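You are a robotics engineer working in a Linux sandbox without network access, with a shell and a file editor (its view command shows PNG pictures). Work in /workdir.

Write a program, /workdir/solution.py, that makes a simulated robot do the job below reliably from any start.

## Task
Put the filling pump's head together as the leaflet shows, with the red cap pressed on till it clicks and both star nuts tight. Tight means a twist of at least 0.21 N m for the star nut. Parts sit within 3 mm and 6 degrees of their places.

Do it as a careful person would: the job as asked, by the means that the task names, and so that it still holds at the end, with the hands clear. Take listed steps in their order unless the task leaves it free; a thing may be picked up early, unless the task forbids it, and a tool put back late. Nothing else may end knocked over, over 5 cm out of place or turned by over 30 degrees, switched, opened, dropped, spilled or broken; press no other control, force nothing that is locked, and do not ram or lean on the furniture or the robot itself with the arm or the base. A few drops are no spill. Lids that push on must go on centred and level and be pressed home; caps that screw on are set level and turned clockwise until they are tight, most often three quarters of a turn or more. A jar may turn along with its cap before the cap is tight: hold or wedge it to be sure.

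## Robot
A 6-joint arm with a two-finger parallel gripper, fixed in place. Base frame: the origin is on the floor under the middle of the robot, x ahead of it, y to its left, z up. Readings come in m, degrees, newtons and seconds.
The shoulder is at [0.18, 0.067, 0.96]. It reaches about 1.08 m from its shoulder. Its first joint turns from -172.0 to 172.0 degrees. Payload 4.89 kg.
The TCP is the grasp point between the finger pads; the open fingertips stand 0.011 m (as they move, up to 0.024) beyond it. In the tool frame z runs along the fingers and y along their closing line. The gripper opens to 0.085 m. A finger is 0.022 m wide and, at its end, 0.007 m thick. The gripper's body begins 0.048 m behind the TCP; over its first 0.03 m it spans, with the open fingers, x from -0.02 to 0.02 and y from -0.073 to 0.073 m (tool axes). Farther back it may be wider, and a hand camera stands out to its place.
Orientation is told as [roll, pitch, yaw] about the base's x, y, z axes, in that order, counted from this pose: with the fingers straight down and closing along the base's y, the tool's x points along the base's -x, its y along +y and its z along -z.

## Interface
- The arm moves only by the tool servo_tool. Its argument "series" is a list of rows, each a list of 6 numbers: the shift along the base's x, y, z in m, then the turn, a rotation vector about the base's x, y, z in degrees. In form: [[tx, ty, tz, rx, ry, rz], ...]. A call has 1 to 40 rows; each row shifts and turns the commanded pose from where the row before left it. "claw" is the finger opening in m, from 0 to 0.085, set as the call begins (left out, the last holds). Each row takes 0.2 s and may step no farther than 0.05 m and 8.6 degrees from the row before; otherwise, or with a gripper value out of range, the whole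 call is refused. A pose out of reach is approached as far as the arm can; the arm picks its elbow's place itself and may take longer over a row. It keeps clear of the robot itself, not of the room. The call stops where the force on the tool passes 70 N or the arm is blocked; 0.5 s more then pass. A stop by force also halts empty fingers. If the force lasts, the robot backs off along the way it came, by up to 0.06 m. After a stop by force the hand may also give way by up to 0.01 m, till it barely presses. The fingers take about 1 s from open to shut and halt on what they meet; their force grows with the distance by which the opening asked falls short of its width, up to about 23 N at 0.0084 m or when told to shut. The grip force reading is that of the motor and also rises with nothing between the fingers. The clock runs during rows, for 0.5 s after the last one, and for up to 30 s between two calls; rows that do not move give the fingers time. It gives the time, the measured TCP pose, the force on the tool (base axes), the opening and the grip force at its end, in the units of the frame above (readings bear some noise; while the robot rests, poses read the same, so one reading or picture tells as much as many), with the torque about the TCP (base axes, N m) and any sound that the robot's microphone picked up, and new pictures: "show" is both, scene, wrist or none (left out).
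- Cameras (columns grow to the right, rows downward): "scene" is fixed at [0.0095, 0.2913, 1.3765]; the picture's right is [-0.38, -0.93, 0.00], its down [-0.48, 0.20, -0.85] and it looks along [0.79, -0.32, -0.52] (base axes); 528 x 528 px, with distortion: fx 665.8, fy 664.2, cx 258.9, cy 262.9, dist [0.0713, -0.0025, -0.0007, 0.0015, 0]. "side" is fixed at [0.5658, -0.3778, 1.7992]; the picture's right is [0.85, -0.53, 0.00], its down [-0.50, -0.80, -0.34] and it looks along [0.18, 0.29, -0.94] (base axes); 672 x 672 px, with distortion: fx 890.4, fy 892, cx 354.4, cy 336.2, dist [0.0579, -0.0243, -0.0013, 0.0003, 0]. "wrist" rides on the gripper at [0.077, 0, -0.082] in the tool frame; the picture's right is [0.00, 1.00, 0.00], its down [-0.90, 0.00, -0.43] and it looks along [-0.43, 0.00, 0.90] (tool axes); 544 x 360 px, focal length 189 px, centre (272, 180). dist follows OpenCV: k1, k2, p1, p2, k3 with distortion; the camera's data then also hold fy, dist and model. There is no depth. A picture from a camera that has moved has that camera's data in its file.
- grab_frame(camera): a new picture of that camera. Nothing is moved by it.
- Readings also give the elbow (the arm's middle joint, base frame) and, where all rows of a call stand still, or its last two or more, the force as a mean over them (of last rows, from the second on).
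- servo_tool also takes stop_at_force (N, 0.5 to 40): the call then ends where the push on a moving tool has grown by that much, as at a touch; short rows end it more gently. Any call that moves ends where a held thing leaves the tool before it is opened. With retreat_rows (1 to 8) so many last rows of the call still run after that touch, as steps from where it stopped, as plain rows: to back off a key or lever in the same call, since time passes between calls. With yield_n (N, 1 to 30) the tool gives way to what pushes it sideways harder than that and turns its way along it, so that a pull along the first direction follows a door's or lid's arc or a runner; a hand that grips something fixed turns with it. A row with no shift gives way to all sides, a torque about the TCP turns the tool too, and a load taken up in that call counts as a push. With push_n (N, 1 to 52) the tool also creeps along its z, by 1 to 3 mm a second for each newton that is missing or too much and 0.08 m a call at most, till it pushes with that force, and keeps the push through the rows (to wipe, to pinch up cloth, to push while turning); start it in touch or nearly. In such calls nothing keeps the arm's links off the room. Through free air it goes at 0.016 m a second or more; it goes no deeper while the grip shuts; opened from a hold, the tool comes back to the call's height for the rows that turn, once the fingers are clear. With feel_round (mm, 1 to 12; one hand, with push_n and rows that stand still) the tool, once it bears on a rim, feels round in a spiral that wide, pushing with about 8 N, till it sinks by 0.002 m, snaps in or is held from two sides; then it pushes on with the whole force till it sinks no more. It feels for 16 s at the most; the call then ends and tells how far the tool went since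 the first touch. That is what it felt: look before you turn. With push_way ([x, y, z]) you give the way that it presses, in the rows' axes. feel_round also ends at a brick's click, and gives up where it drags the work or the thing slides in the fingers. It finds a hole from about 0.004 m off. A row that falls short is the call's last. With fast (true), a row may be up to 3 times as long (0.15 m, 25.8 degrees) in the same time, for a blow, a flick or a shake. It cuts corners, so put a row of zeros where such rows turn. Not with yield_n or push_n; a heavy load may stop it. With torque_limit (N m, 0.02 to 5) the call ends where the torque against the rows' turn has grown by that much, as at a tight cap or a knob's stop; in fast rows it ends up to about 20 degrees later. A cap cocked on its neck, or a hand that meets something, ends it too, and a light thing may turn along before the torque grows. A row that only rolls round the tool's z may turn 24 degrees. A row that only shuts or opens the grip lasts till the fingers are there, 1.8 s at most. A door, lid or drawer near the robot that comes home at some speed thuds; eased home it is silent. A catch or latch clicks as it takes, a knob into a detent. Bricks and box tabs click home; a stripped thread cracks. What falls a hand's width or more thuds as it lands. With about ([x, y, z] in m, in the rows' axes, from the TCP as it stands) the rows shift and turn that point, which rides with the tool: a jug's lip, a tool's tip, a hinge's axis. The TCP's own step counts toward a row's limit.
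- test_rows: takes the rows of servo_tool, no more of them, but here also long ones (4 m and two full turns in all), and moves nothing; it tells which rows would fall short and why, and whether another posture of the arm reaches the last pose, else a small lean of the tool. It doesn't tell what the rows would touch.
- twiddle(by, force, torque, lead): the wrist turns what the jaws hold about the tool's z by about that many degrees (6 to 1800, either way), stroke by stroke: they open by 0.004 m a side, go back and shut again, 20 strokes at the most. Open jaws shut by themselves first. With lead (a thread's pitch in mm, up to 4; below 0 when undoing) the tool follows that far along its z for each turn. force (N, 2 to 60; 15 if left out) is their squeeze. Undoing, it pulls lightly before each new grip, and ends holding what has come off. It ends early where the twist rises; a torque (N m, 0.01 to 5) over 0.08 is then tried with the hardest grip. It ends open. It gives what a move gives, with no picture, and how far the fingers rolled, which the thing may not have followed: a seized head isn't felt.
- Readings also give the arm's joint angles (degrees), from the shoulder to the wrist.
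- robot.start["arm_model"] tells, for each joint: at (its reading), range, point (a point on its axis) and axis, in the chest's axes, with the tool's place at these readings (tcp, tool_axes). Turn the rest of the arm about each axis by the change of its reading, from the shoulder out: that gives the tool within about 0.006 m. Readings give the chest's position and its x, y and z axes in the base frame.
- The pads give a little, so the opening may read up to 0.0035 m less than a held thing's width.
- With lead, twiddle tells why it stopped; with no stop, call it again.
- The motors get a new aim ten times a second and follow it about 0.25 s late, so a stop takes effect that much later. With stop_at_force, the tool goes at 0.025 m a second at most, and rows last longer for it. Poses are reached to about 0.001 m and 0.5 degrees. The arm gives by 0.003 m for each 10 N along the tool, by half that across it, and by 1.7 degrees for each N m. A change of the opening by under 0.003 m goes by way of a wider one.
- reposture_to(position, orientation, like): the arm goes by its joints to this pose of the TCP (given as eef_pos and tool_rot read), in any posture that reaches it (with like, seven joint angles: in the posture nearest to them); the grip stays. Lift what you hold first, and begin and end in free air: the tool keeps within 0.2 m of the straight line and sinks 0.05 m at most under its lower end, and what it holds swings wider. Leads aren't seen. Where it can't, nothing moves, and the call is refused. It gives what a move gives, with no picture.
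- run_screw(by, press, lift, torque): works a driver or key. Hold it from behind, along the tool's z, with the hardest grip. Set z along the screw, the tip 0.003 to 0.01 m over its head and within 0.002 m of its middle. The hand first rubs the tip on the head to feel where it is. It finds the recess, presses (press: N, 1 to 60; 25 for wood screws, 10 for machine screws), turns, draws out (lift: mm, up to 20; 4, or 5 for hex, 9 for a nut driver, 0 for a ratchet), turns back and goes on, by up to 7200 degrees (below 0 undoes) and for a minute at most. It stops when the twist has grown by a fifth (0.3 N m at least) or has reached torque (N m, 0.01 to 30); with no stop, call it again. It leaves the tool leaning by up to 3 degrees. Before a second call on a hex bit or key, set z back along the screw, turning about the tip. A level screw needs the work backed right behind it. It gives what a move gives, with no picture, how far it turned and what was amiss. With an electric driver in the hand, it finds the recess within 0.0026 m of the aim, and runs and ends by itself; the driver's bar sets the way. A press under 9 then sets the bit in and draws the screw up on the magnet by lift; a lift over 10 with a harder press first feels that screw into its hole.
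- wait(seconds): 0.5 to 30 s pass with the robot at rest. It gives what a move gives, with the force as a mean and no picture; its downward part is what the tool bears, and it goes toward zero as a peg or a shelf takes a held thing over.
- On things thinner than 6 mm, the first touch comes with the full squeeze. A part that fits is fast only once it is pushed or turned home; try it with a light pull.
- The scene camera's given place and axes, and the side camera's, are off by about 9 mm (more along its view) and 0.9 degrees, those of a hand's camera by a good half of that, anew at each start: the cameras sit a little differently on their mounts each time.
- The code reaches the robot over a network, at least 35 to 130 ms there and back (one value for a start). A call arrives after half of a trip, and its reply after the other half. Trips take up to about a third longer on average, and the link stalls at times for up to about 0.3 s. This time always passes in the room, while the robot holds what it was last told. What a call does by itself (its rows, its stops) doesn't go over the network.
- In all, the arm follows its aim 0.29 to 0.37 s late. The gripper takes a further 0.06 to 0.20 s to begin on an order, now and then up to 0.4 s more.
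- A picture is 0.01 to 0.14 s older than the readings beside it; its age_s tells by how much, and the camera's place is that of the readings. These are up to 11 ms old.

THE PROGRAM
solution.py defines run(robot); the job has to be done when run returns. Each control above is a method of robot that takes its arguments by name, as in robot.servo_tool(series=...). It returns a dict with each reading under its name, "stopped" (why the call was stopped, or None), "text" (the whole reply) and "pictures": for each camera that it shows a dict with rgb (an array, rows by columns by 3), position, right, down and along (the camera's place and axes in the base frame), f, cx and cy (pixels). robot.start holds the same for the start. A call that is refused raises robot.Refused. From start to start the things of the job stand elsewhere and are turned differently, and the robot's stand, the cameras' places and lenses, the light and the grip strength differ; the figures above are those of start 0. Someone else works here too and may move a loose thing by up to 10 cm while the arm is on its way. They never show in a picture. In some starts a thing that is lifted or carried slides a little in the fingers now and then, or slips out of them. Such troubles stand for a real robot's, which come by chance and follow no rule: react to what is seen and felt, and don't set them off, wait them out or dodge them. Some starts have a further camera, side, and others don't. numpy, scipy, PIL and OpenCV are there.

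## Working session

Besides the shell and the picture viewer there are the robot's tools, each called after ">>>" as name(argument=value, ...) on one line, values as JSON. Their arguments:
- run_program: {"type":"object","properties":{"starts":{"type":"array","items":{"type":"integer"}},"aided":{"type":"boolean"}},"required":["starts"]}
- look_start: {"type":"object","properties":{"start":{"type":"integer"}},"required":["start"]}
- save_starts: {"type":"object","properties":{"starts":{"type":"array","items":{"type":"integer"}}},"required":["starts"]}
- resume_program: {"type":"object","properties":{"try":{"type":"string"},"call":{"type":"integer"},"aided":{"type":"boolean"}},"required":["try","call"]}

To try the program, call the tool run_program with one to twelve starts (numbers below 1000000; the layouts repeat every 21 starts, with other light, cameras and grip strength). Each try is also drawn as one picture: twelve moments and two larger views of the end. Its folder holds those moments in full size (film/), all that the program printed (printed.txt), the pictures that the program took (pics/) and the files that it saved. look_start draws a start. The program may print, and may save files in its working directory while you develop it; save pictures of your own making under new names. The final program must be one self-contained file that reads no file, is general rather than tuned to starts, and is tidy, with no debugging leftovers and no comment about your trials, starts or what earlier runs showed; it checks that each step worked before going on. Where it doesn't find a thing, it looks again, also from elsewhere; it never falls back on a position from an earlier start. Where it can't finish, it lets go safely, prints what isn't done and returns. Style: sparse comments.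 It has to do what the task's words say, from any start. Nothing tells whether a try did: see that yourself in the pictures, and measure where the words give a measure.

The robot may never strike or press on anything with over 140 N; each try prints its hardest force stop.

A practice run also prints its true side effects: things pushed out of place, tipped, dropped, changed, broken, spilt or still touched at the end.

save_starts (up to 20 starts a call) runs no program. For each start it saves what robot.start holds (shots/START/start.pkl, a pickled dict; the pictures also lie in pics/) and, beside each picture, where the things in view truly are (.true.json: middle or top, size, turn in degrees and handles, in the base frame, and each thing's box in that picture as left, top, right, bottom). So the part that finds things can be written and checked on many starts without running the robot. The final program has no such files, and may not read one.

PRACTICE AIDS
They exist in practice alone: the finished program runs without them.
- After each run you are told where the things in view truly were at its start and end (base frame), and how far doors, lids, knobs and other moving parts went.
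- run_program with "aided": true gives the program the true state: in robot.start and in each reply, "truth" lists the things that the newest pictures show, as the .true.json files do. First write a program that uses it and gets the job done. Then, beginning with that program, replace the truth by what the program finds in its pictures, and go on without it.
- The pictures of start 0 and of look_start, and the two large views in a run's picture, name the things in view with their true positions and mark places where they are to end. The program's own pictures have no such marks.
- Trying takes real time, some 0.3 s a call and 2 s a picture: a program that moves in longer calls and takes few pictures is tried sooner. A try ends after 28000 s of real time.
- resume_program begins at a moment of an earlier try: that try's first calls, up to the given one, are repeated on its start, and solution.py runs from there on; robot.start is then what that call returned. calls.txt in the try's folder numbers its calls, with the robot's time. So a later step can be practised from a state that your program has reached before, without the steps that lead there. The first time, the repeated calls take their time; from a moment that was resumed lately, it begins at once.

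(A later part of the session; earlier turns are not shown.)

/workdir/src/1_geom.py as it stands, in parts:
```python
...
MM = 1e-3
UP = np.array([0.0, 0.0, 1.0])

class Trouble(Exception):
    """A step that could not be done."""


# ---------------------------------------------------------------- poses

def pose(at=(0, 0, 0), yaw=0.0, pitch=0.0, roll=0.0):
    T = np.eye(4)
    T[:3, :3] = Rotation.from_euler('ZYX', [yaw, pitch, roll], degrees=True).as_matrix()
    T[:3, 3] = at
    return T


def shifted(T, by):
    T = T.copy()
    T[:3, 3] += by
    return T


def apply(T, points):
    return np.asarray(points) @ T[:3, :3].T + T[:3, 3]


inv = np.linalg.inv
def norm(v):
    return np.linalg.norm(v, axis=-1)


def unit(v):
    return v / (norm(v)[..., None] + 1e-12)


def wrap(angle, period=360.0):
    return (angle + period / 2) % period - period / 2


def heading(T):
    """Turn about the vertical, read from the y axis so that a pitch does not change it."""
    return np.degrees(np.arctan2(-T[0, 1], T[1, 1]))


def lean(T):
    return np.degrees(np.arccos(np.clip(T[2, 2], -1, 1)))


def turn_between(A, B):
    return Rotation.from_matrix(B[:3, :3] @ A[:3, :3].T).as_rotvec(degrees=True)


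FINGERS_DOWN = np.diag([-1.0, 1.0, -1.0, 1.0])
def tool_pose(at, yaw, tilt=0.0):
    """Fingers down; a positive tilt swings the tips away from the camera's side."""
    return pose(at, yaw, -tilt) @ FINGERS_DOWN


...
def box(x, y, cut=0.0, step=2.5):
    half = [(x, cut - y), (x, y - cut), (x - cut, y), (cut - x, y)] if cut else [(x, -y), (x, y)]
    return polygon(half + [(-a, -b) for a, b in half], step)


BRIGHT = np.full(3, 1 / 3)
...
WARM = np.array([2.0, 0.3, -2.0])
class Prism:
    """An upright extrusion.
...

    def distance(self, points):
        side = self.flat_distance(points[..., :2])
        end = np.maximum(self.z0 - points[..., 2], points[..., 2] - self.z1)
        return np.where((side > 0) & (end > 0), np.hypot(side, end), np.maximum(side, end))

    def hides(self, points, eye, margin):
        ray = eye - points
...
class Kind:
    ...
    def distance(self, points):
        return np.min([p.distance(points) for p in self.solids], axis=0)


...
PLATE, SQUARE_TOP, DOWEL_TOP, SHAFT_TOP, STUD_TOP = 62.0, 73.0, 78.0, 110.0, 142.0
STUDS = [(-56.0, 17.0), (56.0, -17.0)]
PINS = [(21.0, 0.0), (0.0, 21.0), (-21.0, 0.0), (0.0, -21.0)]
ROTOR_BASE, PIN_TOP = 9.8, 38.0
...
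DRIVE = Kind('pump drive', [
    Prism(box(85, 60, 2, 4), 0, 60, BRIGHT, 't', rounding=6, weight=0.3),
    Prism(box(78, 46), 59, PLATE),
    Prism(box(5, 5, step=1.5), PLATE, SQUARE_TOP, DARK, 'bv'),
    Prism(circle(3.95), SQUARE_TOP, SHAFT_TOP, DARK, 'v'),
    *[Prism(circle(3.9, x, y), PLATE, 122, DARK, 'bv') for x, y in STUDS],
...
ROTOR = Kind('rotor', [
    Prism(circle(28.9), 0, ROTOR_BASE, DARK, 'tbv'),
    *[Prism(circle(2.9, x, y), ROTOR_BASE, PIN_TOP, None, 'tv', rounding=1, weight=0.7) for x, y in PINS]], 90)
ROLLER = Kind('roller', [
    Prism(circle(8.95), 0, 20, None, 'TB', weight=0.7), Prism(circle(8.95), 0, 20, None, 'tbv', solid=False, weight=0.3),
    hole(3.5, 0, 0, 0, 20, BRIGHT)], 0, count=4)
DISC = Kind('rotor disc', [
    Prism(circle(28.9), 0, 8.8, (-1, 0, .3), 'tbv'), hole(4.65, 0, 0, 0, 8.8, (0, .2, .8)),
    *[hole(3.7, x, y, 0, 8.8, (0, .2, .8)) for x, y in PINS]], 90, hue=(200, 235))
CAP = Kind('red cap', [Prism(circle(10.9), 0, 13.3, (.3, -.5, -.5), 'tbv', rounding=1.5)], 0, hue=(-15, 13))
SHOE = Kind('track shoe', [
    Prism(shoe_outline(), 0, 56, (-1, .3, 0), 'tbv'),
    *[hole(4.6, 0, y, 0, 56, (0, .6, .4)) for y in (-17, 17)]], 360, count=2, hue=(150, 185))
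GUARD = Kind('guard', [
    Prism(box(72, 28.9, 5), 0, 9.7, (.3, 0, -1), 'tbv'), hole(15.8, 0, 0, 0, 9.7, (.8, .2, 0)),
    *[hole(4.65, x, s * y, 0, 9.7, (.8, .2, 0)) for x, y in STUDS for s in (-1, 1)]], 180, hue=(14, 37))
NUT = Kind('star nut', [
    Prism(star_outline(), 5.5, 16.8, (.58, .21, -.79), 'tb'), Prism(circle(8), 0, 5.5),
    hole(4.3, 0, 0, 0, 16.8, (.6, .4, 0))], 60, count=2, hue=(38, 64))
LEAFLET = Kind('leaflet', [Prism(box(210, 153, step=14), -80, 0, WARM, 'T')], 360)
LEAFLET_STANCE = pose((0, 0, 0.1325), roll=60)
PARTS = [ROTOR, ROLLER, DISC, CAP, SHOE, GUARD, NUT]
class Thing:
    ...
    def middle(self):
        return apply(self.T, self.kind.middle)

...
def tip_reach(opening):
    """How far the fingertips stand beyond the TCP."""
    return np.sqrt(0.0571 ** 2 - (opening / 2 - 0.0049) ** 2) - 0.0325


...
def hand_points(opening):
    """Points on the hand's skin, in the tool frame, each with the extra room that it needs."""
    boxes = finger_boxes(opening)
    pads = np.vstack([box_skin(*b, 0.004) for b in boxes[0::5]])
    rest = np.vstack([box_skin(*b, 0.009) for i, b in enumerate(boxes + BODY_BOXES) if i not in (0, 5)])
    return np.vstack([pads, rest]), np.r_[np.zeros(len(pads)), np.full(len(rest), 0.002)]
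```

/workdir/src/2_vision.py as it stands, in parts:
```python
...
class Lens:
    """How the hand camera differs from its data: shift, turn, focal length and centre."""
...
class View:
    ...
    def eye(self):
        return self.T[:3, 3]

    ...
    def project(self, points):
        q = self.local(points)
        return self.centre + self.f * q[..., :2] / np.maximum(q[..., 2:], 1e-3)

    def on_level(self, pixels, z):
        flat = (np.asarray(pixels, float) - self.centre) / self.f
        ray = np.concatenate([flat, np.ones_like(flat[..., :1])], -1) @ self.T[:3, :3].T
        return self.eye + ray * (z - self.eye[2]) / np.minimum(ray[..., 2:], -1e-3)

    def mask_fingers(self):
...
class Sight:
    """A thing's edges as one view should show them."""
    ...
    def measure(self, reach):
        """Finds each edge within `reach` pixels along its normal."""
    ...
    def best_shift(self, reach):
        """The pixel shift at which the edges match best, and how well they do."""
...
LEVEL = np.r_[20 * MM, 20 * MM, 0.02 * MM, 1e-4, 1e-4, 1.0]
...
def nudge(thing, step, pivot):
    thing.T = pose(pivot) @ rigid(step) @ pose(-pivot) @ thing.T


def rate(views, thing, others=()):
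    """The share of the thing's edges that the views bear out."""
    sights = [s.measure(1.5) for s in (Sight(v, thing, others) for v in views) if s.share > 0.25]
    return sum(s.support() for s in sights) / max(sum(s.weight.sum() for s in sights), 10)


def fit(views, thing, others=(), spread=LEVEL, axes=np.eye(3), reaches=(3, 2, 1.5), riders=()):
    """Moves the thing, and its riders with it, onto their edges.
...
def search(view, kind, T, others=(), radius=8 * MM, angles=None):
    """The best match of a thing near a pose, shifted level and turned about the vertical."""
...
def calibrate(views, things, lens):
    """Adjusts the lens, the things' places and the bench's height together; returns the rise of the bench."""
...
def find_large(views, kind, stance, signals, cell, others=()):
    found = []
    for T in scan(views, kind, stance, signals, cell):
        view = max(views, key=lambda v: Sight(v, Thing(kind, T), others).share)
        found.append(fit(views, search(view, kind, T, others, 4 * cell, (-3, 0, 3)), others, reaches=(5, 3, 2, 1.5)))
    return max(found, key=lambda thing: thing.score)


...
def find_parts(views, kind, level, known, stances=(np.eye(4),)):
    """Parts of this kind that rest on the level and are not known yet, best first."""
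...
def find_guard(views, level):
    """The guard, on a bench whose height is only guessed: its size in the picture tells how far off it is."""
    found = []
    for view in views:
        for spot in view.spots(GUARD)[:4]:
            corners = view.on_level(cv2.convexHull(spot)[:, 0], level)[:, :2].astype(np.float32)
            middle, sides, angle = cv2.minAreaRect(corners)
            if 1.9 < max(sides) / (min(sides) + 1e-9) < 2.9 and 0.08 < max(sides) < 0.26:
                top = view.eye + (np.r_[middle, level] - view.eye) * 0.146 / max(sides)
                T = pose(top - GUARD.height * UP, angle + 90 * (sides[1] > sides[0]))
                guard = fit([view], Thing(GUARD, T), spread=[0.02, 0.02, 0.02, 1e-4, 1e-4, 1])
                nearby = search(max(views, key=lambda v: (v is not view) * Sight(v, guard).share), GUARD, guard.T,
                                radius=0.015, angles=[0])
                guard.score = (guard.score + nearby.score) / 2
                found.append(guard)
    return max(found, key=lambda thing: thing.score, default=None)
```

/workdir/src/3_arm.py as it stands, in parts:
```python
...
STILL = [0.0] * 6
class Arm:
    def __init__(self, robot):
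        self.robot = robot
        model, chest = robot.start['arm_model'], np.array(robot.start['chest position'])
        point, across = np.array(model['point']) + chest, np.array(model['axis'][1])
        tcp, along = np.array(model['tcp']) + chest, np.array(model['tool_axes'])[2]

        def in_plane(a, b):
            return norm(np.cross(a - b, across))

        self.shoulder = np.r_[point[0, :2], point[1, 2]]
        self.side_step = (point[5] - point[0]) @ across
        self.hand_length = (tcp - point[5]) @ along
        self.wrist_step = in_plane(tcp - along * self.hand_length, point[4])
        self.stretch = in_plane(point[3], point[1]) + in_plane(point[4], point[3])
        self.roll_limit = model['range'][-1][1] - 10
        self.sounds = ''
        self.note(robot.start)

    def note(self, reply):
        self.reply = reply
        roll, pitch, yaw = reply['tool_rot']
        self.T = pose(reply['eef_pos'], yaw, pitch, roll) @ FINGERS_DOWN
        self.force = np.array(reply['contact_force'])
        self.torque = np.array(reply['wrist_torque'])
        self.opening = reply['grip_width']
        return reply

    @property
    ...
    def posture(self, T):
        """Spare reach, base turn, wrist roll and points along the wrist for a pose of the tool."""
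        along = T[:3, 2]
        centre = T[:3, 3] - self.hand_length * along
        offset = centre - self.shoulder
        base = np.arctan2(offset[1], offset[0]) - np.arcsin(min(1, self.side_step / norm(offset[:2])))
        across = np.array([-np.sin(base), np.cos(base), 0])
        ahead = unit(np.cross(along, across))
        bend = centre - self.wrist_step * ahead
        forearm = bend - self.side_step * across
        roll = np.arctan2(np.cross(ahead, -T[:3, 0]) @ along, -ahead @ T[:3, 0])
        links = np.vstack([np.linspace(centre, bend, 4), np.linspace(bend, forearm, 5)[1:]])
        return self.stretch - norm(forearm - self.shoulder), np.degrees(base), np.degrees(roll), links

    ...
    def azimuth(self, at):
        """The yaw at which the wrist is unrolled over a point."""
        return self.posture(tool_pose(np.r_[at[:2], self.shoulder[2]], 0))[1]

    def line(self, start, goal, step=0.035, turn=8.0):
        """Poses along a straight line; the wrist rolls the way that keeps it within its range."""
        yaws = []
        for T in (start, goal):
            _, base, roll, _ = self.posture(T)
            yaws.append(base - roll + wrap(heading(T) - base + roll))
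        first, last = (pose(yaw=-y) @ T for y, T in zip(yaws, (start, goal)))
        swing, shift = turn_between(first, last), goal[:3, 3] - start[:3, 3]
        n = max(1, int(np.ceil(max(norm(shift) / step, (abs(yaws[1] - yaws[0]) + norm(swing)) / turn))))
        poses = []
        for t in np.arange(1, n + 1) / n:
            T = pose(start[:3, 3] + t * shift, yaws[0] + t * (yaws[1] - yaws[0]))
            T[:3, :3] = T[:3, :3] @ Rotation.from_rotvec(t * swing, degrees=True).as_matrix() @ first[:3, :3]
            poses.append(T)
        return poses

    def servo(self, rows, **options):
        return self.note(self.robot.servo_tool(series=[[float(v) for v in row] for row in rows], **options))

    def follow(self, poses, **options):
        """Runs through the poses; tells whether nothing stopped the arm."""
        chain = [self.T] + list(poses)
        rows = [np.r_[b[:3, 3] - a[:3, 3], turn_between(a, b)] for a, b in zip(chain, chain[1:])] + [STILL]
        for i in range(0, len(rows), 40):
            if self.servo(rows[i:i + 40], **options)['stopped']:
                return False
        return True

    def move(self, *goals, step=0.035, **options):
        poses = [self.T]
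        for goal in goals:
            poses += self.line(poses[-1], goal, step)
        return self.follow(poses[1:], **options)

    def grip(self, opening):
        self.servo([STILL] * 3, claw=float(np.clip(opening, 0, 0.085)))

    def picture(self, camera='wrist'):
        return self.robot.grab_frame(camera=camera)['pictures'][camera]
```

```bash
cd /workdir && python - <<'E'
p='src/1_geom.py'; s=open(p).read()
s=s.replace('''class Trouble(Exception):
    """A step that could not be done."""
''','''class Trouble(Exception):
    """The job cannot go on."""


class Setback(Exception):
    """Something went amiss that another attempt may mend."""
''')
s=s.replace("[Prism(box(210, 153, step=14), -80, 0, WARM, 'T')], 360)","[\n    Prism(box(210, 153, step=14), -1, 0, WARM, 'T', solid=False), Prism(box(213, 158, step=40), -80, 3)], 360)")
s=s.replace("""    def distance(self, points):
        return self.kind.distance(apply(inv(self.T), points))
""","""    def distance(self, points):
        return self.kind.distance(apply(inv(self.T), points))

    def copy(self):
        return Thing(self.kind, self.T.copy())
""")
open(p,'w').write(s)
p='src/2_vision.py'; s=open(p).read()
s=s.replace("view.spots(GUARD)[:4]","view.spots(GUARD)[:12]")
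open(p,'w').write(s)
p='src/3_arm.py'; s=open(p).read()
s=s.replace("""        self.sounds = ''
        self.note(robot.start)
""","""        self.heard, self.claw = '', robot.start['grip_width']
        self.note(robot.start)
        self.camera = inv(self.T) @ View(robot.start['pictures']['wrist']).T
""")
s=s.replace("""        self.opening = reply['grip_width']
""","""        self.opening = reply['grip_width']
        self.heard += ' ' + str(reply.get('heard') or '')
""")
s=s.replace("""        links = np.vstack([np.linspace(centre, bend, 4), np.linspace(bend, forearm, 5)[1:]])
""","""        links = np.vstack([np.linspace(centre, bend, 4), np.linspace(bend, forearm, 5)[1:],
                           np.linspace(forearm, self.shoulder, 16)[1:6]])
""").replace("points along the wrist for","points along the wrist and forearm for")
s=s.replace("""    def line(self""","""    def within_reach(self, T):
        inward = unit(np.r_[(self.shoulder - T[:3, 3])[:2], 0])
        for _ in range(200):
            if self.posture(T)[0] > 0.005:
                break
            T = shifted(T, 0.003 * inward)
        return T

    def line(self""")
a=s.index("    def servo(self")
s=s[:a]+'''    def servo(self, rows, **options):
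        if 'claw' in options:
            self.claw = options['claw'] = float(np.clip(options['claw'], 0, 0.085))
        return self.note(self.robot.servo_tool(series=[[float(v) for v in row] for row in rows], **options))

    def follow(self, poses, **options):
        """Runs through the poses; tells whether nothing stopped the arm."""
        chain = [self.T] + list(poses)
        rows = [np.r_[b[:3, 3] - a[:3, 3], turn_between(a, b)] for a, b in zip(chain, chain[1:])] + [STILL]
        for i in range(0, len(rows), 40):
            if self.servo(rows[i:i + 40], **options)['stopped']:
                return False
        return True

    def move(self, *goals, step=0.03, **options):
        poses = [self.T]
        for goal in goals:
            poses += self.line(poses[-1], goal, step)
        return self.follow(poses[1:], **options)

    def rise(self, by, **options):
        return self.move(self.within_reach(shifted(self.T, by * UP)), step=0.015, **options)

    def settle(self, goal, within=0.6 * MM):
        """Goes to a pose nearby and takes out what the joints' friction leaves of the way."""
        for share in (1, 0.8, 0.6, 0.6):
            error, turn = goal[:3, 3] - self.at, turn_between(self.T, goal)
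            if norm(error[:2]) < within and abs(error[2]) < 1.5 * within and norm(turn) < 0.7:
                break
            count = int(max(norm(error) / 0.01, norm(turn) / 4)) + 1
            if self.servo([np.r_[error, turn * (norm(turn) > 0.4)] * share / count] * count + [STILL])['stopped']:
                return False
        return True

    def grip(self, opening):
        self.servo([STILL] * 3, claw=opening)

    def picture(self, camera='wrist'):
        return self.robot.grab_frame(camera=camera)['pictures'][camera]
'''
open(p,'w').write(s)
E
cat > src/4_plan.py <<'E'


# ---------------------------------------------------------------- grips and seats

class Pinch:
    """Two opposite places on a part that the pads may press, along the y axis of `frame`."""

    def __init__(self, frame, width, span, depth):
        self.frame, self.width, self.span, self.depth = frame, width * MM, span * MM, depth * MM

    def hold(self, tilt=0.0, back=0.0, aside=0.0):
        """The tool's pose on the part, and how long a line the pads then press."""
        turn, tip = tool_pose((0, 0, 0), 0, tilt), self.depth - back
        tool = turn @ pose((aside, 0, tip - tip_reach(self.width)))
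        line = np.linspace(-self.span, self.span, 41)[:, None] * turn[2, :3]
        pressed = (abs(line[:, 0] - aside) < 0.010) & (line[:, 2] < tip) & (line[:, 2] > tip - 0.036)
        return self.frame @ tool, 2 * self.span * pressed.mean()


def pinches(x, z, yaws, width, span, depth):
    return [Pinch(pose((x * MM, 0, z * MM), yaw), width, span, depth) for yaw in yaws]


AROUND = range(0, 360, 10)
PINCHES = {
    ROTOR: pinches(0, 4.9, AROUND, 58, 4.9, 3.5),
    ROLLER: pinches(0, 10, AROUND, 18, 10, 5),
    DISC: pinches(0, 4.4, AROUND, 58, 4.4, 3.1),
    CAP: pinches(0, 6.6, AROUND, 22, 6.6, 4.6),
    SHOE: pinches(-4, 28, (0, 180), 58, 28, 2),
    GUARD: pinches(0, 4.8, (0, 180), 58, 4.8, 3.4),
    NUT: pinches(0, 11.2, range(0, 360, 60), 27.5, 5.6, 7)}


class Seat:
    """Where a part belongs on the drive or the rotor.

    It meets its peg `entry` mm above the seat, and what sets its turn about `pivot` at `catch`.
    """

    def __init__(self, name, kind, base, at, entry, catch=None, yaw=0, pivot=(0, 0, 0)):
        self.name, self.kind, self.base, self.T = name, kind, base, pose(np.array(at) * MM, yaw)
        self.entry, self.catch, self.pivot = entry * MM, catch and catch * MM, np.array(pivot) * MM


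DISC_SEAT, CAP_SEAT, GUARD_SEAT, NUT_SEAT = ROTOR_BASE + 20, 101.3, PLATE + 56, PLATE + 66
SEATS = [
    Seat('the rotor', ROTOR, DRIVE, (0, 0, PLATE), SHAFT_TOP - PLATE, SQUARE_TOP - PLATE),
    *[Seat(f'roller {i + 1}', ROLLER, ROTOR, (x, y, ROTOR_BASE), PIN_TOP - ROTOR_BASE) for i, (x, y) in enumerate(PINS)],
    Seat('the disc', DISC, ROTOR, (0, 0, DISC_SEAT), SHAFT_TOP - PLATE - DISC_SEAT, PIN_TOP - DISC_SEAT),
    Seat('the red cap', CAP, DRIVE, (0, 0, CAP_SEAT), SHAFT_TOP - CAP_SEAT),
    *[Seat(f'shoe {i + 1}', SHOE, DRIVE, (x, 0, PLATE), STUD_TOP - PLATE, DOWEL_TOP - PLATE, 180 * (x < 0), (0, -17, 0))
      for i, (x, _) in enumerate(STUDS)],
    Seat('the guard', GUARD, DRIVE, (0, 0, GUARD_SEAT), STUD_TOP - GUARD_SEAT),
    *[Seat(f'star nut {i + 1}', NUT, DRIVE, (x, y, NUT_SEAT), STUD_TOP - NUT_SEAT) for i, (x, y) in enumerate(STUDS)]]


class Plan:
    """How to take a part and where to set it: `hold` is the tool's pose in the part's frame."""

    def __init__(self, part, hold, width, opening, turn=None, spot=None):
        self.part, self.hold, self.width, self.opening, self.turn, self.spot = part, hold, width, opening, turn, spot


RELEASE = 5 * MM


class Bench:
    """What stands on the bench, and the room that it leaves the arm."""

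    def __init__(self, arm):
        self.arm, self.level, self.area = arm, None, None
        self.drive = self.leaflet = None
        self.loose, self.seated = [], []

    @property
    def things(self):
        return [t for t in (self.drive, self.leaflet) if t] + self.seated + self.loose

    def place_of(self, seat):
        return next(t for t in [self.drive] + self.seated if t.kind is seat.base).T @ seat.T

    def room(self, points, extra=0.0, skip=None):
        """The least distance, up to 3 cm, from the points to the things."""
        extra, least = np.broadcast_to(extra, len(points)), 0.03
        for thing in self.things:
            near = norm(points - thing.middle) - extra < thing.kind.radius + least
            if thing is not skip and near.any():
                least = min(least, (thing.distance(points[near]) - extra[near]).min())
        return least

    def clearance(self, T, opening, skip=None, load=None):
        """The room around the arm, the hand and its load (points in the tool frame)."""
        points, extra = hand_points(round(opening, 3))
        links = self.arm.posture(T)[3]
        points, extra = np.vstack([apply(T, points), links]), np.r_[extra, np.full(len(links), 0.06)]
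        if load is not None:
            points, extra = np.vstack([points, apply(T, load)]), np.r_[extra, np.full(len(load), 1e-6)]
        return min(self.room(points, extra, skip), (points[:, 2] - extra)[extra > 0].min() - self.level)

    def route(self, goal, opening, load=None, floor=0.0, margin=0.015):
        """Poses that lead to the goal, over whatever stands in the way and no lower than `floor`."""
        arm = self.arm
        stations = [arm.T] + arm.line(arm.T, goal, 0.025)
        lowest = max(floor, min(arm.at[2], goal[2, 3]))

        def at_height(T, z):
            return arm.within_reach(shifted(T, (z - T[2, 3]) * UP))

        needed = []
        for T in stations:
            z = lowest
            while self.clearance(at_height(T, z), opening, load=load) < margin and z < self.level + 0.36:
                z += 0.008
            needed.append(z)
        needed[0], needed[-1] = max(needed[0], arm.at[2]), max(needed[-1], goal[2, 3])
        poses = [arm.T]
        for i, T in enumerate(stations):
            z = min(max(needed[:i + 2]), max(needed[max(i - 1, 0):]))
            poses += arm.line(poses[-1], at_height(T, z))
            if i in (0, len(stations) - 1):
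                poses.append(poses[-1])
        return poses[1:] + arm.line(poses[-1], goal, 0.02)

    def viewpoint(self, point, swing=0, distance=0.2):
        """A pose from which the hand camera sees the point well."""
        arm = self.arm
        ray = unit(arm.camera[:3, 2] - 0.2 * arm.camera[:3, 1])
        for further in np.arange(0, 0.3, 0.04):
            for tilt in (-10, 10, 30):
                for yaw in sorted(range(-150, 151, 30), key=lambda y: abs(y - swing))[:3 + 2 * (further > 0.1)]:
                    T = tool_pose(point, arm.azimuth(point) + yaw, tilt)
                    T = T @ pose(-arm.camera[:3, 3] - (distance + further) * ray)
                    if arm.reaches(T) and self.clearance(T, arm.claw) > 0.025:
                        return T
        return arm.within_reach(tool_pose(np.r_[point[:2], self.level + 0.34], arm.azimuth(point)))

    def pick_room(self, part, hold, width, pose_of_part=None):
        """The room left when a part is taken or set down like this, and the opening to come with."""
        T = (part.T if pose_of_part is None else pose_of_part) @ hold
        if not (self.arm.reaches(T) and self.arm.reaches(shifted(T, 0.08 * UP), 0.005)):
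            return -1.0, width
        best = (-1.0, width)
        for play in (12 * MM, 6 * MM):
            room = self.clearance(T, width + play, part) - (12 * MM - play)
            best = max(best, (room if play > 6 * MM else min(room + 5 * MM, 3 * MM), width + play))
            if best[0] > 3 * MM:
                break
        return best

    def direct_plan(self, part, seat):
        """The best grip that serves both to take the part and to seat it."""
        kind, place, arm, plans, seat_rooms = part.kind, self.place_of(seat), self.arm, [], {}
        if lean(part.T) > 40:
            return None
        step = kind.symmetry or 10
        for aside in (0, -3 * MM, 3 * MM) if kind is ROLLER else (0,):
            for pinch in PINCHES[kind]:
                hold = pinch.hold(aside=aside)[0]
                options = []
                for turn in range(0, 360, step):
                    T = place @ pose(yaw=turn) @ hold
                    key = (round(heading(pose(yaw=turn) @ hold)) % 360, aside)
                    if key not in seat_rooms:
                        room = self.clearance(T, pinch.width + RELEASE, part) if arm.reaches(T) else -1
                        roll = abs(arm.posture(T)[2])
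                        seat_rooms[key] = min(room, 6 * MM) - 4e-6 * roll - 3e-5 * max(0, roll - 110) * (kind is NUT)
                    options.append((seat_rooms[key], turn))
                seat_room, turn = max(options)
                if seat_room > 0.5 * MM and self.above_bench(part.T @ hold, pinch.width):
                    room, opening = self.pick_room(part, hold, pinch.width)
                    merit = min(room, 10 * MM) / 2 + seat_room - 4e-6 * abs(arm.posture(part.T @ hold)[2]) - abs(aside) / 10
                    if room > 2 * MM:
                        plans.append((merit, Plan(part, hold, pinch.width, opening, turn)))
        return max(plans, key=lambda plan: plan[0])[1] if plans else None

    def above_bench(self, T, width):
        tips = [(x, y * (width / 2 + 0.007), tip_reach(width)) for x in (-0.011, 0.011) for y in (-1, 1)]
        return apply(T, tips)[:, 2].min() > self.level + 0.8 * MM

    def free_spots(self, part):
        """Free places within easy reach, in the area where the kit lay; the nearest come first."""
        low, high = self.area.min(0), self.area.max(0)
        spots = []
        for x in np.arange(low[0], high[0], 0.015):
            for y in np.arange(low[1], high[1], 0.015):
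                at = np.array([x, y, self.level])
                if cv2.pointPolygonTest(self.area, (float(x), float(y)), False) < 0:
                    continue
                if self.arm.posture(tool_pose(at + 0.12 * UP, 0))[0] < 0.03:
                    continue
                gap = min(t.distance(at[None] + 0.005 * UP)[0] for t in self.things if t is not part) - part.kind.radius
                if gap > 0.012:
                    spots.append((norm(at - part.middle) + 0.5 * norm(at - self.drive.middle) - 8 * min(gap, 0.06), at))
        chosen = []
        for _, at in sorted(spots, key=lambda spot: spot[0]):
            if all(norm(at - other) > 0.04 for other in chosen):
                chosen.append(at)
        return chosen[:6]

    def slanted_holds(self, part, stance):
        """Grips at a slant that keep the fingers off the bench, as the part lies and in the new stance."""
        rest, holds = shifted(stance, self.level * UP), []
        for pinch in PINCHES[part.kind]:
            for tilt in range(-180, 180, 8):
                along = (pinch.frame @ tool_pose((0, 0, 0), 0, tilt))[:3, 2]
                slants = [np.degrees(np.arccos(np.clip(-T[2, :3] @ along, -1, 1))) for T in (part.T, rest)]
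                if max(slants) > 62:
                    continue
                options = []
                for aside in (0, -4 * MM, 4 * MM, -7 * MM, 7 * MM):
                    for back in np.arange(0, 14 * MM, MM):
                        hold, bite = pinch.hold(tilt, back, aside)
                        if all(self.above_bench(T @ hold, pinch.width) for T in (part.T, rest)):
                            options.append((min(bite, 10 * MM) - abs(aside) / 4, hold))
                            break
                bite, hold = max(options, key=lambda option: option[0], default=(0, None))
                if bite > 2.5 * MM:
                    holds.append((bite - 1e-4 * max(slants), hold, pinch.width))
        return sorted(holds, key=lambda hold: -hold[0])

    def staging_plan(self, part, seat):
        """A way to bring a part to where it can be taken from straight above."""
        spots, plans = self.free_spots(part), []
        for stance in [np.eye(4)]:
            for merit, hold, width in self.slanted_holds(part, stance):
                room, opening = self.pick_room(part, hold, width)
                if room > 1.5 * MM:
                    plans.append((merit + min(room, 10 * MM), stance, hold, width, opening))
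                if len(plans) >= 12:
                    break
        for _, stance, hold, width, opening in sorted(plans, key=lambda plan: -plan[0]):
            own = heading(part.T @ hold) - heading(stance @ hold)
            for at in spots:
                for yaw in sorted(range(-180, 180, 30), key=abs):
                    spot = pose(at, own + yaw) @ shifted(stance, -apply(stance, part.kind.middle) * (1, 1, 0))
                    if self.pick_room(part, hold, width, spot)[0] > 8 * MM and self.takeable(part, spot):
                        return Plan(part, hold, width, opening, spot=spot)
        return None

    def takeable(self, part, T):
        return lean(T) > 40 or any(self.pick_room(part, p.hold()[0], p.width, T)[0] > 6 * MM for p in PINCHES[part.kind])
E
cat > src/5_job.py <<'E'


# ---------------------------------------------------------------- looking

USUAL_BENCH = 0.75


class Eyes:
    """Keeps the picture of the bench true."""

    def __init__(self, arm, bench):
        self.arm, self.bench, self.lens = arm, bench, Lens()

    def look(self):
        return View(self.arm.picture(), self.lens, self.arm.T, self.arm.opening)

    def go(self, goal, opening=None):
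        """Moves the empty hand, high enough to pass over whatever may have been moved."""
        arm, bench = self.arm, self.bench
        opening = arm.claw if opening is None else opening
        near = norm((goal[:3, 3] - arm.at)[:2]) < 0.02
        floor = 0.0 if near else bench.level + STUD_TOP * MM + 0.04
        if not arm.follow(bench.route(goal, max(opening, arm.opening), floor=floor, margin=0.02), claw=opening):
            arm.rise(0.05)
            raise Setback('the hand met something on its way')

    def look_at(self, point, swing=0, distance=0.2):
        self.go(self.bench.viewpoint(point, swing, distance))
        return self.look()

    def overview(self, point, level):
        arm, views = self.arm, []
        ahead = pose(yaw=arm.azimuth(point))
        for side in (-0.1, 0.1):
            at = np.r_[point[:2], level + 0.34] + apply(ahead, (-0.04, side, 0))
            goal = arm.within_reach(tool_pose(at, arm.azimuth(at), -15))
            way = [shifted(arm.T, (goal[2, 3] - arm.at[2]) * UP)]
            first, last = (np.arctan2(*(T[:3, 3] - arm.shoulder)[1::-1]) for T in (arm.T, goal))
            for turn in np.arange(0.7, abs(last - first) - 0.3, 0.7) * np.sign(last - first):
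                way.append(pose(arm.shoulder, np.degrees(turn)) @ pose(-arm.shoulder) @ way[0])
            if not arm.move(*way, goal, claw=0.085):
                raise Trouble('the arm met something while it looked for the kit')
            views.append(self.look())
        return views

    def likely_places(self):
        """Where the fixed cameras suggest the kit is, and then places all round the robot."""
        fixed = [View(p) for name, p in self.arm.robot.start['pictures'].items() if name != 'wrist']
        for view in fixed:
            centre = view.on_level(view.centre, USUAL_BENCH)
            for spot in view.spots(SHOE)[:1]:
                yield (view.on_level(spot.mean(0), USUAL_BENCH) + centre) / 2
        for yaw in (0, -45, -90, -135, 45, 90, 135):
            yield self.arm.shoulder + apply(pose(yaw=yaw), (0.7, 0, 0))

    def find_kit(self):
        bench = self.bench
        for place in self.likely_places():
            guard = find_guard(self.overview(place, USUAL_BENCH), USUAL_BENCH)
            trace('place', place, 'guard', guard and guard.score)  #DBG
            if guard is None or guard.score < 0.5:
                continue
            bench.level, aim = guard.T[2, 3], guard.middle
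            for _ in range(3):
                views = self.overview(aim, bench.level)
                drive = find_large(views, DRIVE, pose(bench.level * UP), [BRIGHT], 2.5 * MM)
                trace('drive', drive.middle, drive.score)  #DBG
                if drive.score > 0.5 and norm((drive.middle - aim)[:2]) < 0.22:
                    bench.drive = drive
                    return views
                aim = drive.middle if drive.score > 0.5 else aim + 0.12 * unit(aim - self.arm.shoulder)
        raise Trouble('the kit was not found')

    def find_leaflet(self, views):
        bench = self.bench
        stance = shifted(LEAFLET_STANCE, bench.level * UP)
        leaflet = find_large(views, LEAFLET, stance, [WARM, np.array([1.5, 0.5, -0.5])], 6 * MM, [bench.drive])
        trace('leaflet', leaflet.middle, heading(leaflet.T), leaflet.score)  #DBG
        if leaflet.score > 0.35 and leaflet.distance(bench.drive.T[None, :3, 3])[0] > 0.03:
            bench.leaflet = leaflet

    def lacking(self, kind):
        return kind.count - sum(t.kind is kind for t in self.bench.things)

    def gather(self, views, least=0.55):
        """Adds the parts that stand upright in the views and are not known yet."""
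        bench = self.bench
        for kind in sorted(PARTS, key=lambda k: -k.radius):
            if self.lacking(kind):
                for part in find_parts(views, kind, bench.level, bench.things):
                    apart = bench.room(apply(part.T, kind.middle[None])) > 0.004
                    if self.lacking(kind) and part.score > least and apart and norm(part.middle - bench.drive.middle) < 0.65:
                        bench.loose.append(part)
                        trace('  found', kind.name, part.middle, round(part.score, 2), error(part))  #DBG

    def survey(self):
        arm, bench = self.arm, self.bench
        views = self.find_kit()
        centre = bench.drive.T[:3, 3].copy()
        views += self.overview(centre, bench.level)
        self.find_leaflet(views)
        self.gather(views, 0.5)
        close = []
        for swing, height, tilt in ((0, .23, 0), (-75, .19, -25), (-150, .185, 0), (0, .195, 25), (75, .19, -20), (150, .185, 0)):
            T = tool_pose(centre + height * UP, arm.azimuth(centre) + swing, tilt)
            if arm.reaches(T) and bench.clearance(T, arm.claw) > 0.02:
                self.go(T)
                close.append(self.look())
        rise = calibrate(close, [bench.drive] + bench.loose, self.lens)
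        bench.level += rise
        for view in views:
            view.mask_fingers()
        trace('level', bench.level, self.lens.error * 1000, 'drive', rate(close, bench.drive), error(bench.drive))  #DBG
        if rate(close, bench.drive, bench.things) < 0.5:
            raise Setback('the drive is not where it was seen')
        if bench.leaflet:
            bench.leaflet.T[2, 3] += rise
            fit(views + close, bench.leaflet, bench.things, reaches=(6, 4, 2))
        bench.loose = []
        self.gather(close + views)
        for kind in PARTS:
            if self.lacking(kind):
                self.hunt(kind)
        feet = [apply(t.T, t.kind.hull)[:, :2] for t in bench.loose + [bench.drive]]
        bench.area = cv2.convexHull(np.vstack(feet).astype(np.float32))[:, 0]

    def hunt(self, kind, near=None):
        """Looks for a missing part, first near a place and then all round the drive."""
        bench, lacking = self.bench, self.lacking(kind)
        centre = bench.drive.T[:3, 3]
        places = [] if near is None else [np.r_[near[:2], bench.level]] * 2
        places += [centre + apply(pose(yaw=self.arm.azimuth(centre) + yaw), (r, 0, 0))
                   for r, yaws in ((0.2, (0, 90, 180, 270)), (0.38, range(30, 360, 60))) for yaw in yaws]
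        for i, place in enumerate(places):
            if bench.leaflet and bench.leaflet.distance(place[None] + 0.1 * UP)[0] < 0:
                continue
            self.gather([self.look_at(place, 70 * (i % 2), 0.28)], 0.6)
            if self.lacking(kind) < lacking:
                return

    def confirm(self, view, part):
        """Corrects the part's place from a close view; forgets the part if it is not there."""
        seen = search(view, part.kind, part.T, [t for t in self.bench.things if t is not part], angles=(-6, 0, 6))
        trace('  confirm', part.kind.name, (seen.middle - part.middle) * 1000, round(seen.score, 2), error(seen))  #DBG
        if seen.score < 0.45:
            self.bench.loose.remove(part)
            return False
        part.T = seen.T if part.kind.symmetry else shifted(part.T, seen.middle - part.middle)
        return True

    def refresh(self, view):
        """Drops loose parts that have left their places, and finds them again if they show."""
        bench = self.bench
        for part in list(bench.loose):
            if norm(view.eye - part.middle) < 0.36 and Sight(view, part, bench.things).share > 0.8:
                others = [t for t in bench.things if t is not part]
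                if rate([view], part, others) < 0.3 and search(view, part.kind, part.T, others, angles=[0]).score < 0.35:
                    trace('  gone', part.kind.name, part.middle)  #DBG
                    bench.loose.remove(part)
        self.gather([view], 0.62)

    def follow_head(self, views, load=()):
        """Corrects the place of the drive with all that is on it; tells whether the views bear it out."""
        bench = self.bench
        group = [bench.drive] + bench.seated
        around = bench.things + list(load)

        def support(things):
            sights = [Sight(v, t, things + around[1 + bool(bench.leaflet) + len(bench.seated):]).measure(1.5) for v in views for t in things]
            return sum(s.support() for s in sights) / max(sum(s.weight.sum() for s in sights), 20)

        before, moved = support(group), [t.copy() for t in group]
        fit(views, moved[0], moved + bench.loose + list(load), [3 * MM, 3 * MM, *LEVEL[2:5], 0.04],
            reaches=(5, 3, 2, 1.5), riders=moved[1:])
        after = support(moved)
        shift = norm(apply(moved[0].T, DRIVE.hull) - apply(bench.drive.T, DRIVE.hull)).max()
        trace('  head', round(before, 2), round(after, 2), 'shift %.2f' % (shift * 1000), error(moved[0]))  #DBG
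        if not load or shift > 0.8 * MM and after > before + 0.05:
            for thing, new in zip(group, moved):
                thing.T = new.T
        return max(before, after) > 0.33


# ---------------------------------------------------------------- the job

class Job:
    def __init__(self, robot):
        self.arm = Arm(robot)
        self.bench = Bench(self.arm)
        self.eyes = Eyes(self.arm, self.bench)
        self.todo = list(SEATS)
        self.held = self.in_hand = self.width = self.last_seen = None

    def run(self):
        self.eyes.survey()
        while self.todo:
            seat = self.todo[0]
            for attempt in range(8):
                try:
                    trace('==', seat.name, 't', self.arm.reply['t'])  #DBG
                    self.install(seat)
                    break
                except Setback as setback:
                    trace('SETBACK', setback)  #DBG
                    if attempt == 7:
                        raise Trouble(str(setback))
                    self.clear_hand()
            self.todo.pop(0)
        self.arm.rise(0.1)

    # ---- taking and carrying

    def choose(self, seat):
        bench = self.bench
        if not any(t.kind is seat.kind for t in bench.loose):
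            self.eyes.hunt(seat.kind, self.last_seen)
        parts = sorted((t for t in bench.loose if t.kind is seat.kind), key=lambda t: norm(t.middle - bench.drive.middle))
        if not parts:
            raise Trouble(f'the {seat.kind.name} was not found')
        for planner in (bench.direct_plan, bench.staging_plan):
            for part in parts:
                plan = planner(part, seat)
                if plan:
                    return plan
        raise Trouble(f'there is no way to take the {seat.kind.name} where it lies')

    def take(self, seat):
        """Takes a part for the seat in a grip that suits it, by way of a free spot if need be."""
        arm, bench, eyes = self.arm, self.bench, self.eyes
        for _ in range(8):
            plan = self.choose(seat)
            part, planned = plan.part, plan.part.T
            self.last_seen = part.middle
            top = max(apply(part.T, part.kind.hull)[:, 2].max() + 0.02, bench.level + 0.07)
            above = part.T @ plan.hold
            above = shifted(above, (top + tip_reach(plan.opening) - above[2, 3]) * UP)
            trace('  plan', 'direct' if plan.spot is None else ('stage', plan.spot[:3, 3]), 'lean %.0f' % lean(above @ FINGERS_DOWN), 'roll %.0f' % arm.posture(above)[2], 'room %.1f' % (bench.clearance(part.T @ plan.hold, plan.opening, part) * 1000))  #DBG
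            eyes.go(arm.within_reach(above), plan.opening)
            view = eyes.look()
            there = eyes.confirm(view, part)
            eyes.refresh(view)
            if not there or norm((part.T - planned)[:3, 3]) > 0.01 or bench.clearance(part.T @ plan.hold, plan.opening, part) < MM:
                continue
            self.grasp(plan)
            if plan.spot is None:
                return plan
            self.set_down(plan.spot)
        raise Setback(f'the {seat.kind.name} could not be taken')

    def grasp(self, plan):
        arm, part = self.arm, plan.part
        goal = part.T @ plan.hold
        over = arm.within_reach(shifted(goal, (arm.at[2] - goal[2, 3]) * UP))
        if not arm.move(over, shifted(goal, 0.003 * UP), step=0.006, stop_at_force=6):
            arm.rise(0.06)
            self.bench.loose.remove(part)
            raise Setback(f'the fingers met something beside the {part.kind.name}')
        arm.settle(goal)
        arm.grip(0)
        self.bench.loose.remove(part)
        trace('  grasp', (goal[:3, 3] - arm.at) * 1000, 'w %.1f' % (arm.opening * 1000), arm.force)  #DBG
        if abs(arm.opening - plan.width) > 3.5 * MM:
            arm.grip(plan.opening)
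            arm.rise(0.06)
            raise Setback(f'the {part.kind.name} did not come between the fingers')
        self.held, self.width, self.in_hand = part, plan.width, inv(arm.T) @ part.T
        self.in_hand[1, 3] = inv(plan.hold)[1, 3]

    def still_held(self):
        if self.arm.opening < self.width - 4 * MM:
            part, self.held = self.held, None
            self.last_seen = self.arm.at
            raise Setback(f'the {part.kind.name} slipped out of the fingers')
        self.held.T = self.arm.T @ self.in_hand

    def carry(self, T):
        """Carries the held part to a pose, as low as the things on the way allow."""
        hull = self.held.kind.hull[::2]
        load = apply(self.in_hand, np.vstack([hull, hull * (0.5, 0.5, 1)]))
        arrived = self.arm.follow(self.bench.route(T @ inv(self.in_hand), self.width, load))
        self.still_held()
        if not arrived:
            raise Setback(f'the {self.held.kind.name} met something on its way')

    def let_go(self, play=RELEASE, lift=0.06):
        part, self.held = self.held, None
        self.arm.grip(max(self.arm.opening, self.width) + play)
        self.arm.rise(lift)
        return part

    def set_down(self, spot):
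        self.carry(shifted(spot, 0.018 * UP))
        self.arm.servo([[0, 0, -1.5 * MM, 0, 0, 0]] * 30, stop_at_force=4)
        self.still_held()
        trace('  set down', (self.held.T - spot)[:3, 3] * 1000, self.arm.reply['stopped'])  #DBG
        part = self.let_go(10 * MM)
        part.T = shifted(spot, (part.middle - apply(spot, part.kind.middle)) * (1, 1, 0))
        self.bench.loose.append(part)

    def clear_hand(self):
        """Sets what the hand still holds on a free spot."""
        if self.held:
            try:
                self.still_held()
                part, hold = self.held, inv(self.in_hand)
                spots = [pose(at, heading(part.T) + yaw) for at in self.bench.free_spots(part) for yaw in (0, 45, -45, 90, -90)]
                self.set_down(max(spots, key=lambda T: min(self.bench.pick_room(part, hold, self.width, T)[0], 0.01)))
            except Setback:
                if self.held:
                    raise Trouble(f'the {self.held.kind.name} could not be set down')

    # ---- seating

    def measure_hold(self, view):
        """Finds how the part really sits in the fingers."""
        arm, part = self.arm, self.held
        axes, expected = arm.T[:3, :3], part.T.copy()
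        fit([view], part, spread=[1.5 * MM, MM, 0.2 * MM, 0.003, 0.006, 0.03], axes=axes)
        slid = (part.T - expected)[:3, 3] @ axes
        trace('  hold', slid * 1000, turn_between(expected, part.T) @ axes, round(part.score, 2), 'true', held_error(Thing(part.kind, expected), arm))  #DBG
        if part.score < 0.5 or abs(slid[0]) > 1.2 * MM:
            trials = []
            for pitch in (0, -10, 10, -20, 20):
                for down in (0, 4 * MM, 8 * MM, -4 * MM):
                    trial = Thing(part.kind, shifted(expected, down * axes[:, 2]))
                    nudge(trial, np.r_[0, 0, 0, np.radians(pitch) * axes[:, 1]], trial.middle)
                    score, shift = Sight(view, trial).best_shift(12)
                    trial.T = shifted(trial.T, view.on_level(view.project(trial.middle) + shift, trial.middle[2]) - trial.middle)
                    trials.append((score, trial))
            trials = [fit([view], t, spread=[3 * MM, MM, 3 * MM, 0.005, 0.1, 0.05], axes=axes)
                      for _, t in sorted(trials, key=lambda trial: -trial[0])[:4]]
            best = max(trials, key=lambda t: t.score)
            part.T, part.score = best.T, best.score
            trace('  SLID', (part.T - expected)[:3, 3] @ axes * 1000, turn_between(expected, part.T) @ axes, round(part.score, 2))  #DBG
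            if part.score < 0.45:
                part.T = expected
                raise Setback(f'the {part.kind.name} does not sit in the fingers as it should')
        self.in_hand = inv(arm.T) @ part.T

    def height_over(self, place):
        self.still_held()
        return self.held.T[2, 3] - place[2, 3]

    def lower(self, seat, place, force=7):
        """Lowers the part, slowly where it may meet something; returns how high over its seat it stays."""
        height, rows = self.height_over(place), []
        marks = [h for h in (seat.entry, seat.catch, 0.0) if h is not None]
        while height > -3 * MM and len(rows) < 40:
            step = 1.2 * MM if any(-2.5 * MM < height - h < 4.5 * MM for h in marks) else 4 * MM
            rows.append([0, 0, -step, 0, 0, 0])
            height -= step
        self.arm.servo(rows, stop_at_force=force)
        trace('  lower %.1f' % (self.height_over(place) * 1000), 'off', (self.held.T - place)[:2, 3] * 1000, self.arm.force, bool(self.arm.reply['stopped']), self.arm.reply.get('heard'))  #DBG
        return self.height_over(place)

    def slide_on(self, seat, place, enough=2 * MM):
        """Slides the part down its peg, trying a little aside or turned where it does not go."""
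        arm = self.arm
        asides = [(0, 0, 0)] + [apply(pose(yaw=yaw), (r * MM, 0, 0)) for r, n in ((1.6, 6), (3.2, 10)) for yaw in np.arange(n) * 360 / n]
        for aside in asides:
            arm.settle(shifted(place, aside + (seat.entry + 2.5 * MM) * UP) @ inv(self.in_hand))
            height = self.lower(seat, place)
            if height < seat.entry - 3 * MM:
                break
        else:
            raise Setback(f'{seat.name} does not find its peg')
        for turn in (0, 2.5, -2.5, 5, -5, 7.5, -7.5):
            if height < enough:
                return
            pivot = apply(self.held.T, seat.pivot)
            T = shifted(self.held.T, 2.5 * MM * UP)
            T = pose(pivot, turn + wrap(heading(place) - heading(T))) @ pose(-pivot) @ T
            arm.settle(T @ inv(self.in_hand))
            height = self.lower(seat, place, 10)
        if height > enough:
            arm.rise(seat.entry - height + 0.01)
            raise Setback(f'{seat.name} jams on its way down')

    def install(self, seat):
        arm, bench, eyes = self.arm, self.bench, self.eyes
        plan = self.take(seat)
        turn = pose(yaw=plan.turn)
        self.carry(shifted(bench.place_of(seat) @ turn, (seat.entry + 0.012) * UP))
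        view = eyes.look()
        self.measure_hold(view)
        if not eyes.follow_head([view], [self.held]):
            raise Setback('the drive is not where it was')
        place = bench.place_of(seat) @ turn
        if seat.kind is NUT:
            self.screw_on(seat, place)
        else:
            arm.heard = ''
            self.slide_on(seat, place)
        part = self.let_go(lift=bench.level + STUD_TOP * MM + 0.04 - arm.at[2] if seat.kind is not NUT else 0.04)
        self.inspect(seat, part, place)

    def screw_on(self, seat, place):
        arm = self.arm
        arm.settle(shifted(place, (seat.entry + 2.5 * MM) * UP) @ inv(self.in_hand), 0.4 * MM)
        self.lower(seat, place, 5)
        for _ in range(4):
            reply = arm.note(arm.robot.twiddle(by=720, lead=1.25, torque=0.3))
            trace('  twiddle', ((arm.T @ self.in_hand) - place)[:3, 3] * 1000, {k: reply.get(k) for k in ('t', 'stopped', 'fingers rolled', 'strokes', 'heard', 'grip_width', 'mean force', 'wrist_torque')})  #DBG
            self.eyes.look(); trace(truth_of('star nut'), truth_of('pump drive'))  #DBG
            if reply['stopped']:
                break

    def inspect(self, seat, part, place):
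        """Checks that the part sits where it belongs, and takes note of how the head stands now."""
        arm, bench, eyes = self.arm, self.bench, self.eyes
        views = [eyes.look()]
        if seat.kind is ROTOR:
            eyes.go(tool_pose(arm.at, heading(arm.T) + 80 * np.sign(arm.posture(arm.T)[2])))
            views.append(eyes.look())
        part.T = place
        bench.seated.append(part)
        eyes.follow_head(views)
        fit(views, part, bench.things, [MM, MM, *LEVEL[2:5], 0.1 if seat.kind is not NUT else 1])
        rotor = bench.seated[0]
        if seat.kind is ROLLER:
            fit(views, rotor, bench.things, [0.4 * MM, 0.4 * MM, *LEVEL[2:5], 0.05], riders=bench.seated[1:])
        off = inv(bench.place_of(seat)) @ part.T
        trace('  inspect', off[:3, 3] * 1000, round(wrap(heading(off), seat.kind.symmetry or 1), 1), round(part.score, 2), error(part), 'rotor %.1f' % wrap(heading(inv(bench.drive.T) @ rotor.T), 90))  #DBG
        eyes.refresh(views[0])


def run(robot):
    robot = spy(robot)  #DBG
    job = Job(robot)
    try:
        job.run()
    except (Trouble, Setback) as trouble:
        print(f'Stopped: {trouble}. Not done:', ', '.join(seat.name for seat in job.todo))
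    finally:  #DBG
        dump(job)  #DBG
E
cat > dev/hooks.py <<'E'


import pickle as _pk, time as _tm
np.set_printoptions(suppress=True, linewidth=250, precision=2)
_NAMES = {'pump drive': DRIVE, 'pump rotor': ROTOR, 'pump roller': ROLLER, 'rotor disc': DISC, 'retaining cap': CAP, 'track shoe': SHOE, 'rotor guard': GUARD, 'star nut': NUT}
_S = dict(log=None, out=[], truth=[], last={}, n=0)
def trace(*a):
    if _S['log'] is None: _S['log'] = open('log.txt', 'w')
    print('[%d|%d]' % (_S['n'], len(_S['out']) - 1), *a, file=_S['log'], flush=True)
def truth_of(name): return [(t['centre'], t['yaw'], t['tilt']) for t in _S['truth'] if t['name'] == name]
def _near(thing):
    c = [t for t in _S['truth'] if _NAMES.get(t['name']) is thing.kind]
    return min(c, key=lambda t: norm(t['centre'] - thing.middle)) if c else None
def error(thing):
    t = _near(thing)
    return '' if t is None else 'err %s %.0f tilt %d' % (((thing.middle - t['centre']) * 1000).round(1), wrap(heading(thing.T) - t['yaw'], thing.kind.symmetry or 1), t['tilt'])
def held_error(thing, arm):
    t = _near(thing)
    return '' if t is None else '%s tilt %d' % (((t['centre'] - thing.middle) @ arm.T[:3, :3] * 1000).round(1), t['tilt'])
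class spy:
    def __init__(s, r): s.r = r; s.start = r.start; s.Refused = r.Refused; _S['last'] = r.start
    def __getattr__(s, name):
        def call(**k):
            d = getattr(s.r, name)(**k); _S['n'] += 1
            if d.get('truth'): _S['truth'] = d['truth']
            if name == 'grab_frame':
                _S['out'].append((d['pictures'][k['camera']], {q: _S['last'].get(q) for q in ('eef_pos', 'tool_rot', 'grip_width', 't')}, d.get('truth')))
            else:
                _S['last'] = d
                if d.get('stopped') and 'changed by as much' not in d['stopped'] or d.get('heard'): trace('    !', name, d['t'], d.get('stopped'), d.get('heard'), d['eef_pos'], d['grip_width'], d['contact_force'])
            return d
        return call
def dump(job):
    b = job.bench
    _pk.dump(dict(pics=_S['out'], lens=job.eyes.lens.error, level=b.level, things=[(t.kind.name, t.T) for t in b.things], area=b.area), open('out.pkl', 'wb'))
    trace('END t', job.arm.reply['t'], 'cpu %.0f' % _tm.process_time(), 'left', [s.name for s in job.todo])
E
cat > build.sh <<'E'
#!/bin/bash
cd /workdir
if [ "$1" = final ]; then cat src/[1-9]*.py | grep -v '#DBG' > solution.py; else cat src/[1-9]*.py dev/hooks.py > solution.py; fi
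python -c "import ast;ast.parse(open('solution.py').read())" && wc -l solution.py
E
chmod +x build.sh; ./build.sh
```

```text
1524 solution.py
```

>>> run_program(starts=[9], aided=true)

```text
start 9: the program ran to its end; ended at 707 s after 376 calls; force stops 0; side effects: none; picture: runs/008_start9/film.png
truly, at the start (base frame, m): pump drive middle [0.448, -0.492, 0.811], turned 177.0 degrees; pump rotor middle [0.573, -0.301, 0.759], turned -145.0 degrees; pump roller middle [0.348, -0.327, 0.75], turned 70.0 degrees; pump roller middle [0.332, -0.716, 0.75], turned -28.0 degrees; pump roller middle [0.3, -0.411, 0.75], turned -52.0 degrees; pump roller middle [0.506, -0.336, 0.75], turned -106.0 degrees; rotor disc middle [0.419, -0.289, 0.744], turned -135.0 degrees; track shoe middle [0.285, -0.787, 0.768], turned -15.0 degrees; track shoe middle [0.497, -0.747, 0.768], turned -172.0 degrees; rotor guard middle [0.301, -0.513, 0.745], turned -87.0 degrees; retaining cap middle [0.412, -0.742, 0.747], turned 144.0 degrees; star nut middle [0.361, -0.66, 0.748], turned 110.0 degrees; star nut middle [0.418, -0.608, 0.748], turned -131.0 degrees; blue source line middle [0.605, -0.065, 0.743]; blue line plug middle [0.732, -0.087, 0.746], turned -90.0 degrees
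truly, at the end (base frame, m): pump drive middle [0.448, -0.493, 0.811], turned 177.0 degrees; pump rotor middle [0.448, -0.492, 0.821], turned 178.0 degrees; pump roller middle [0.427, -0.492, 0.822], turned 151.0 degrees; pump roller middle [0.447, -0.514, 0.822], turned -44.0 degrees; pump roller middle [0.448, -0.471, 0.822], turned -58.0 degrees; pump roller middle [0.469, -0.493, 0.822], turned -59.0 degrees; rotor disc middle [0.447, -0.492, 0.836], turned -92.0 degrees; track shoe middle [0.398, -0.489, 0.83], turned 177.0 degrees; track shoe middle [0.497, -0.496, 0.83], turned -3.0 degrees; rotor guard middle [0.301, -0.513, 0.745], turned -87.0 degrees; retaining cap middle [0.448, -0.492, 0.85], turned 156.0 degrees; star nut middle [0.361, -0.66, 0.748], turned 110.0 degrees; star nut middle [0.418, -0.608, 0.748], turned -131.0 degrees; pump leaflet middle [0.841, -0.527, 0.873], turned -94.0 degrees
Stopped: there is no way to take the guard where it lies. Not done: the guard, star nut 1, star nut 2
```

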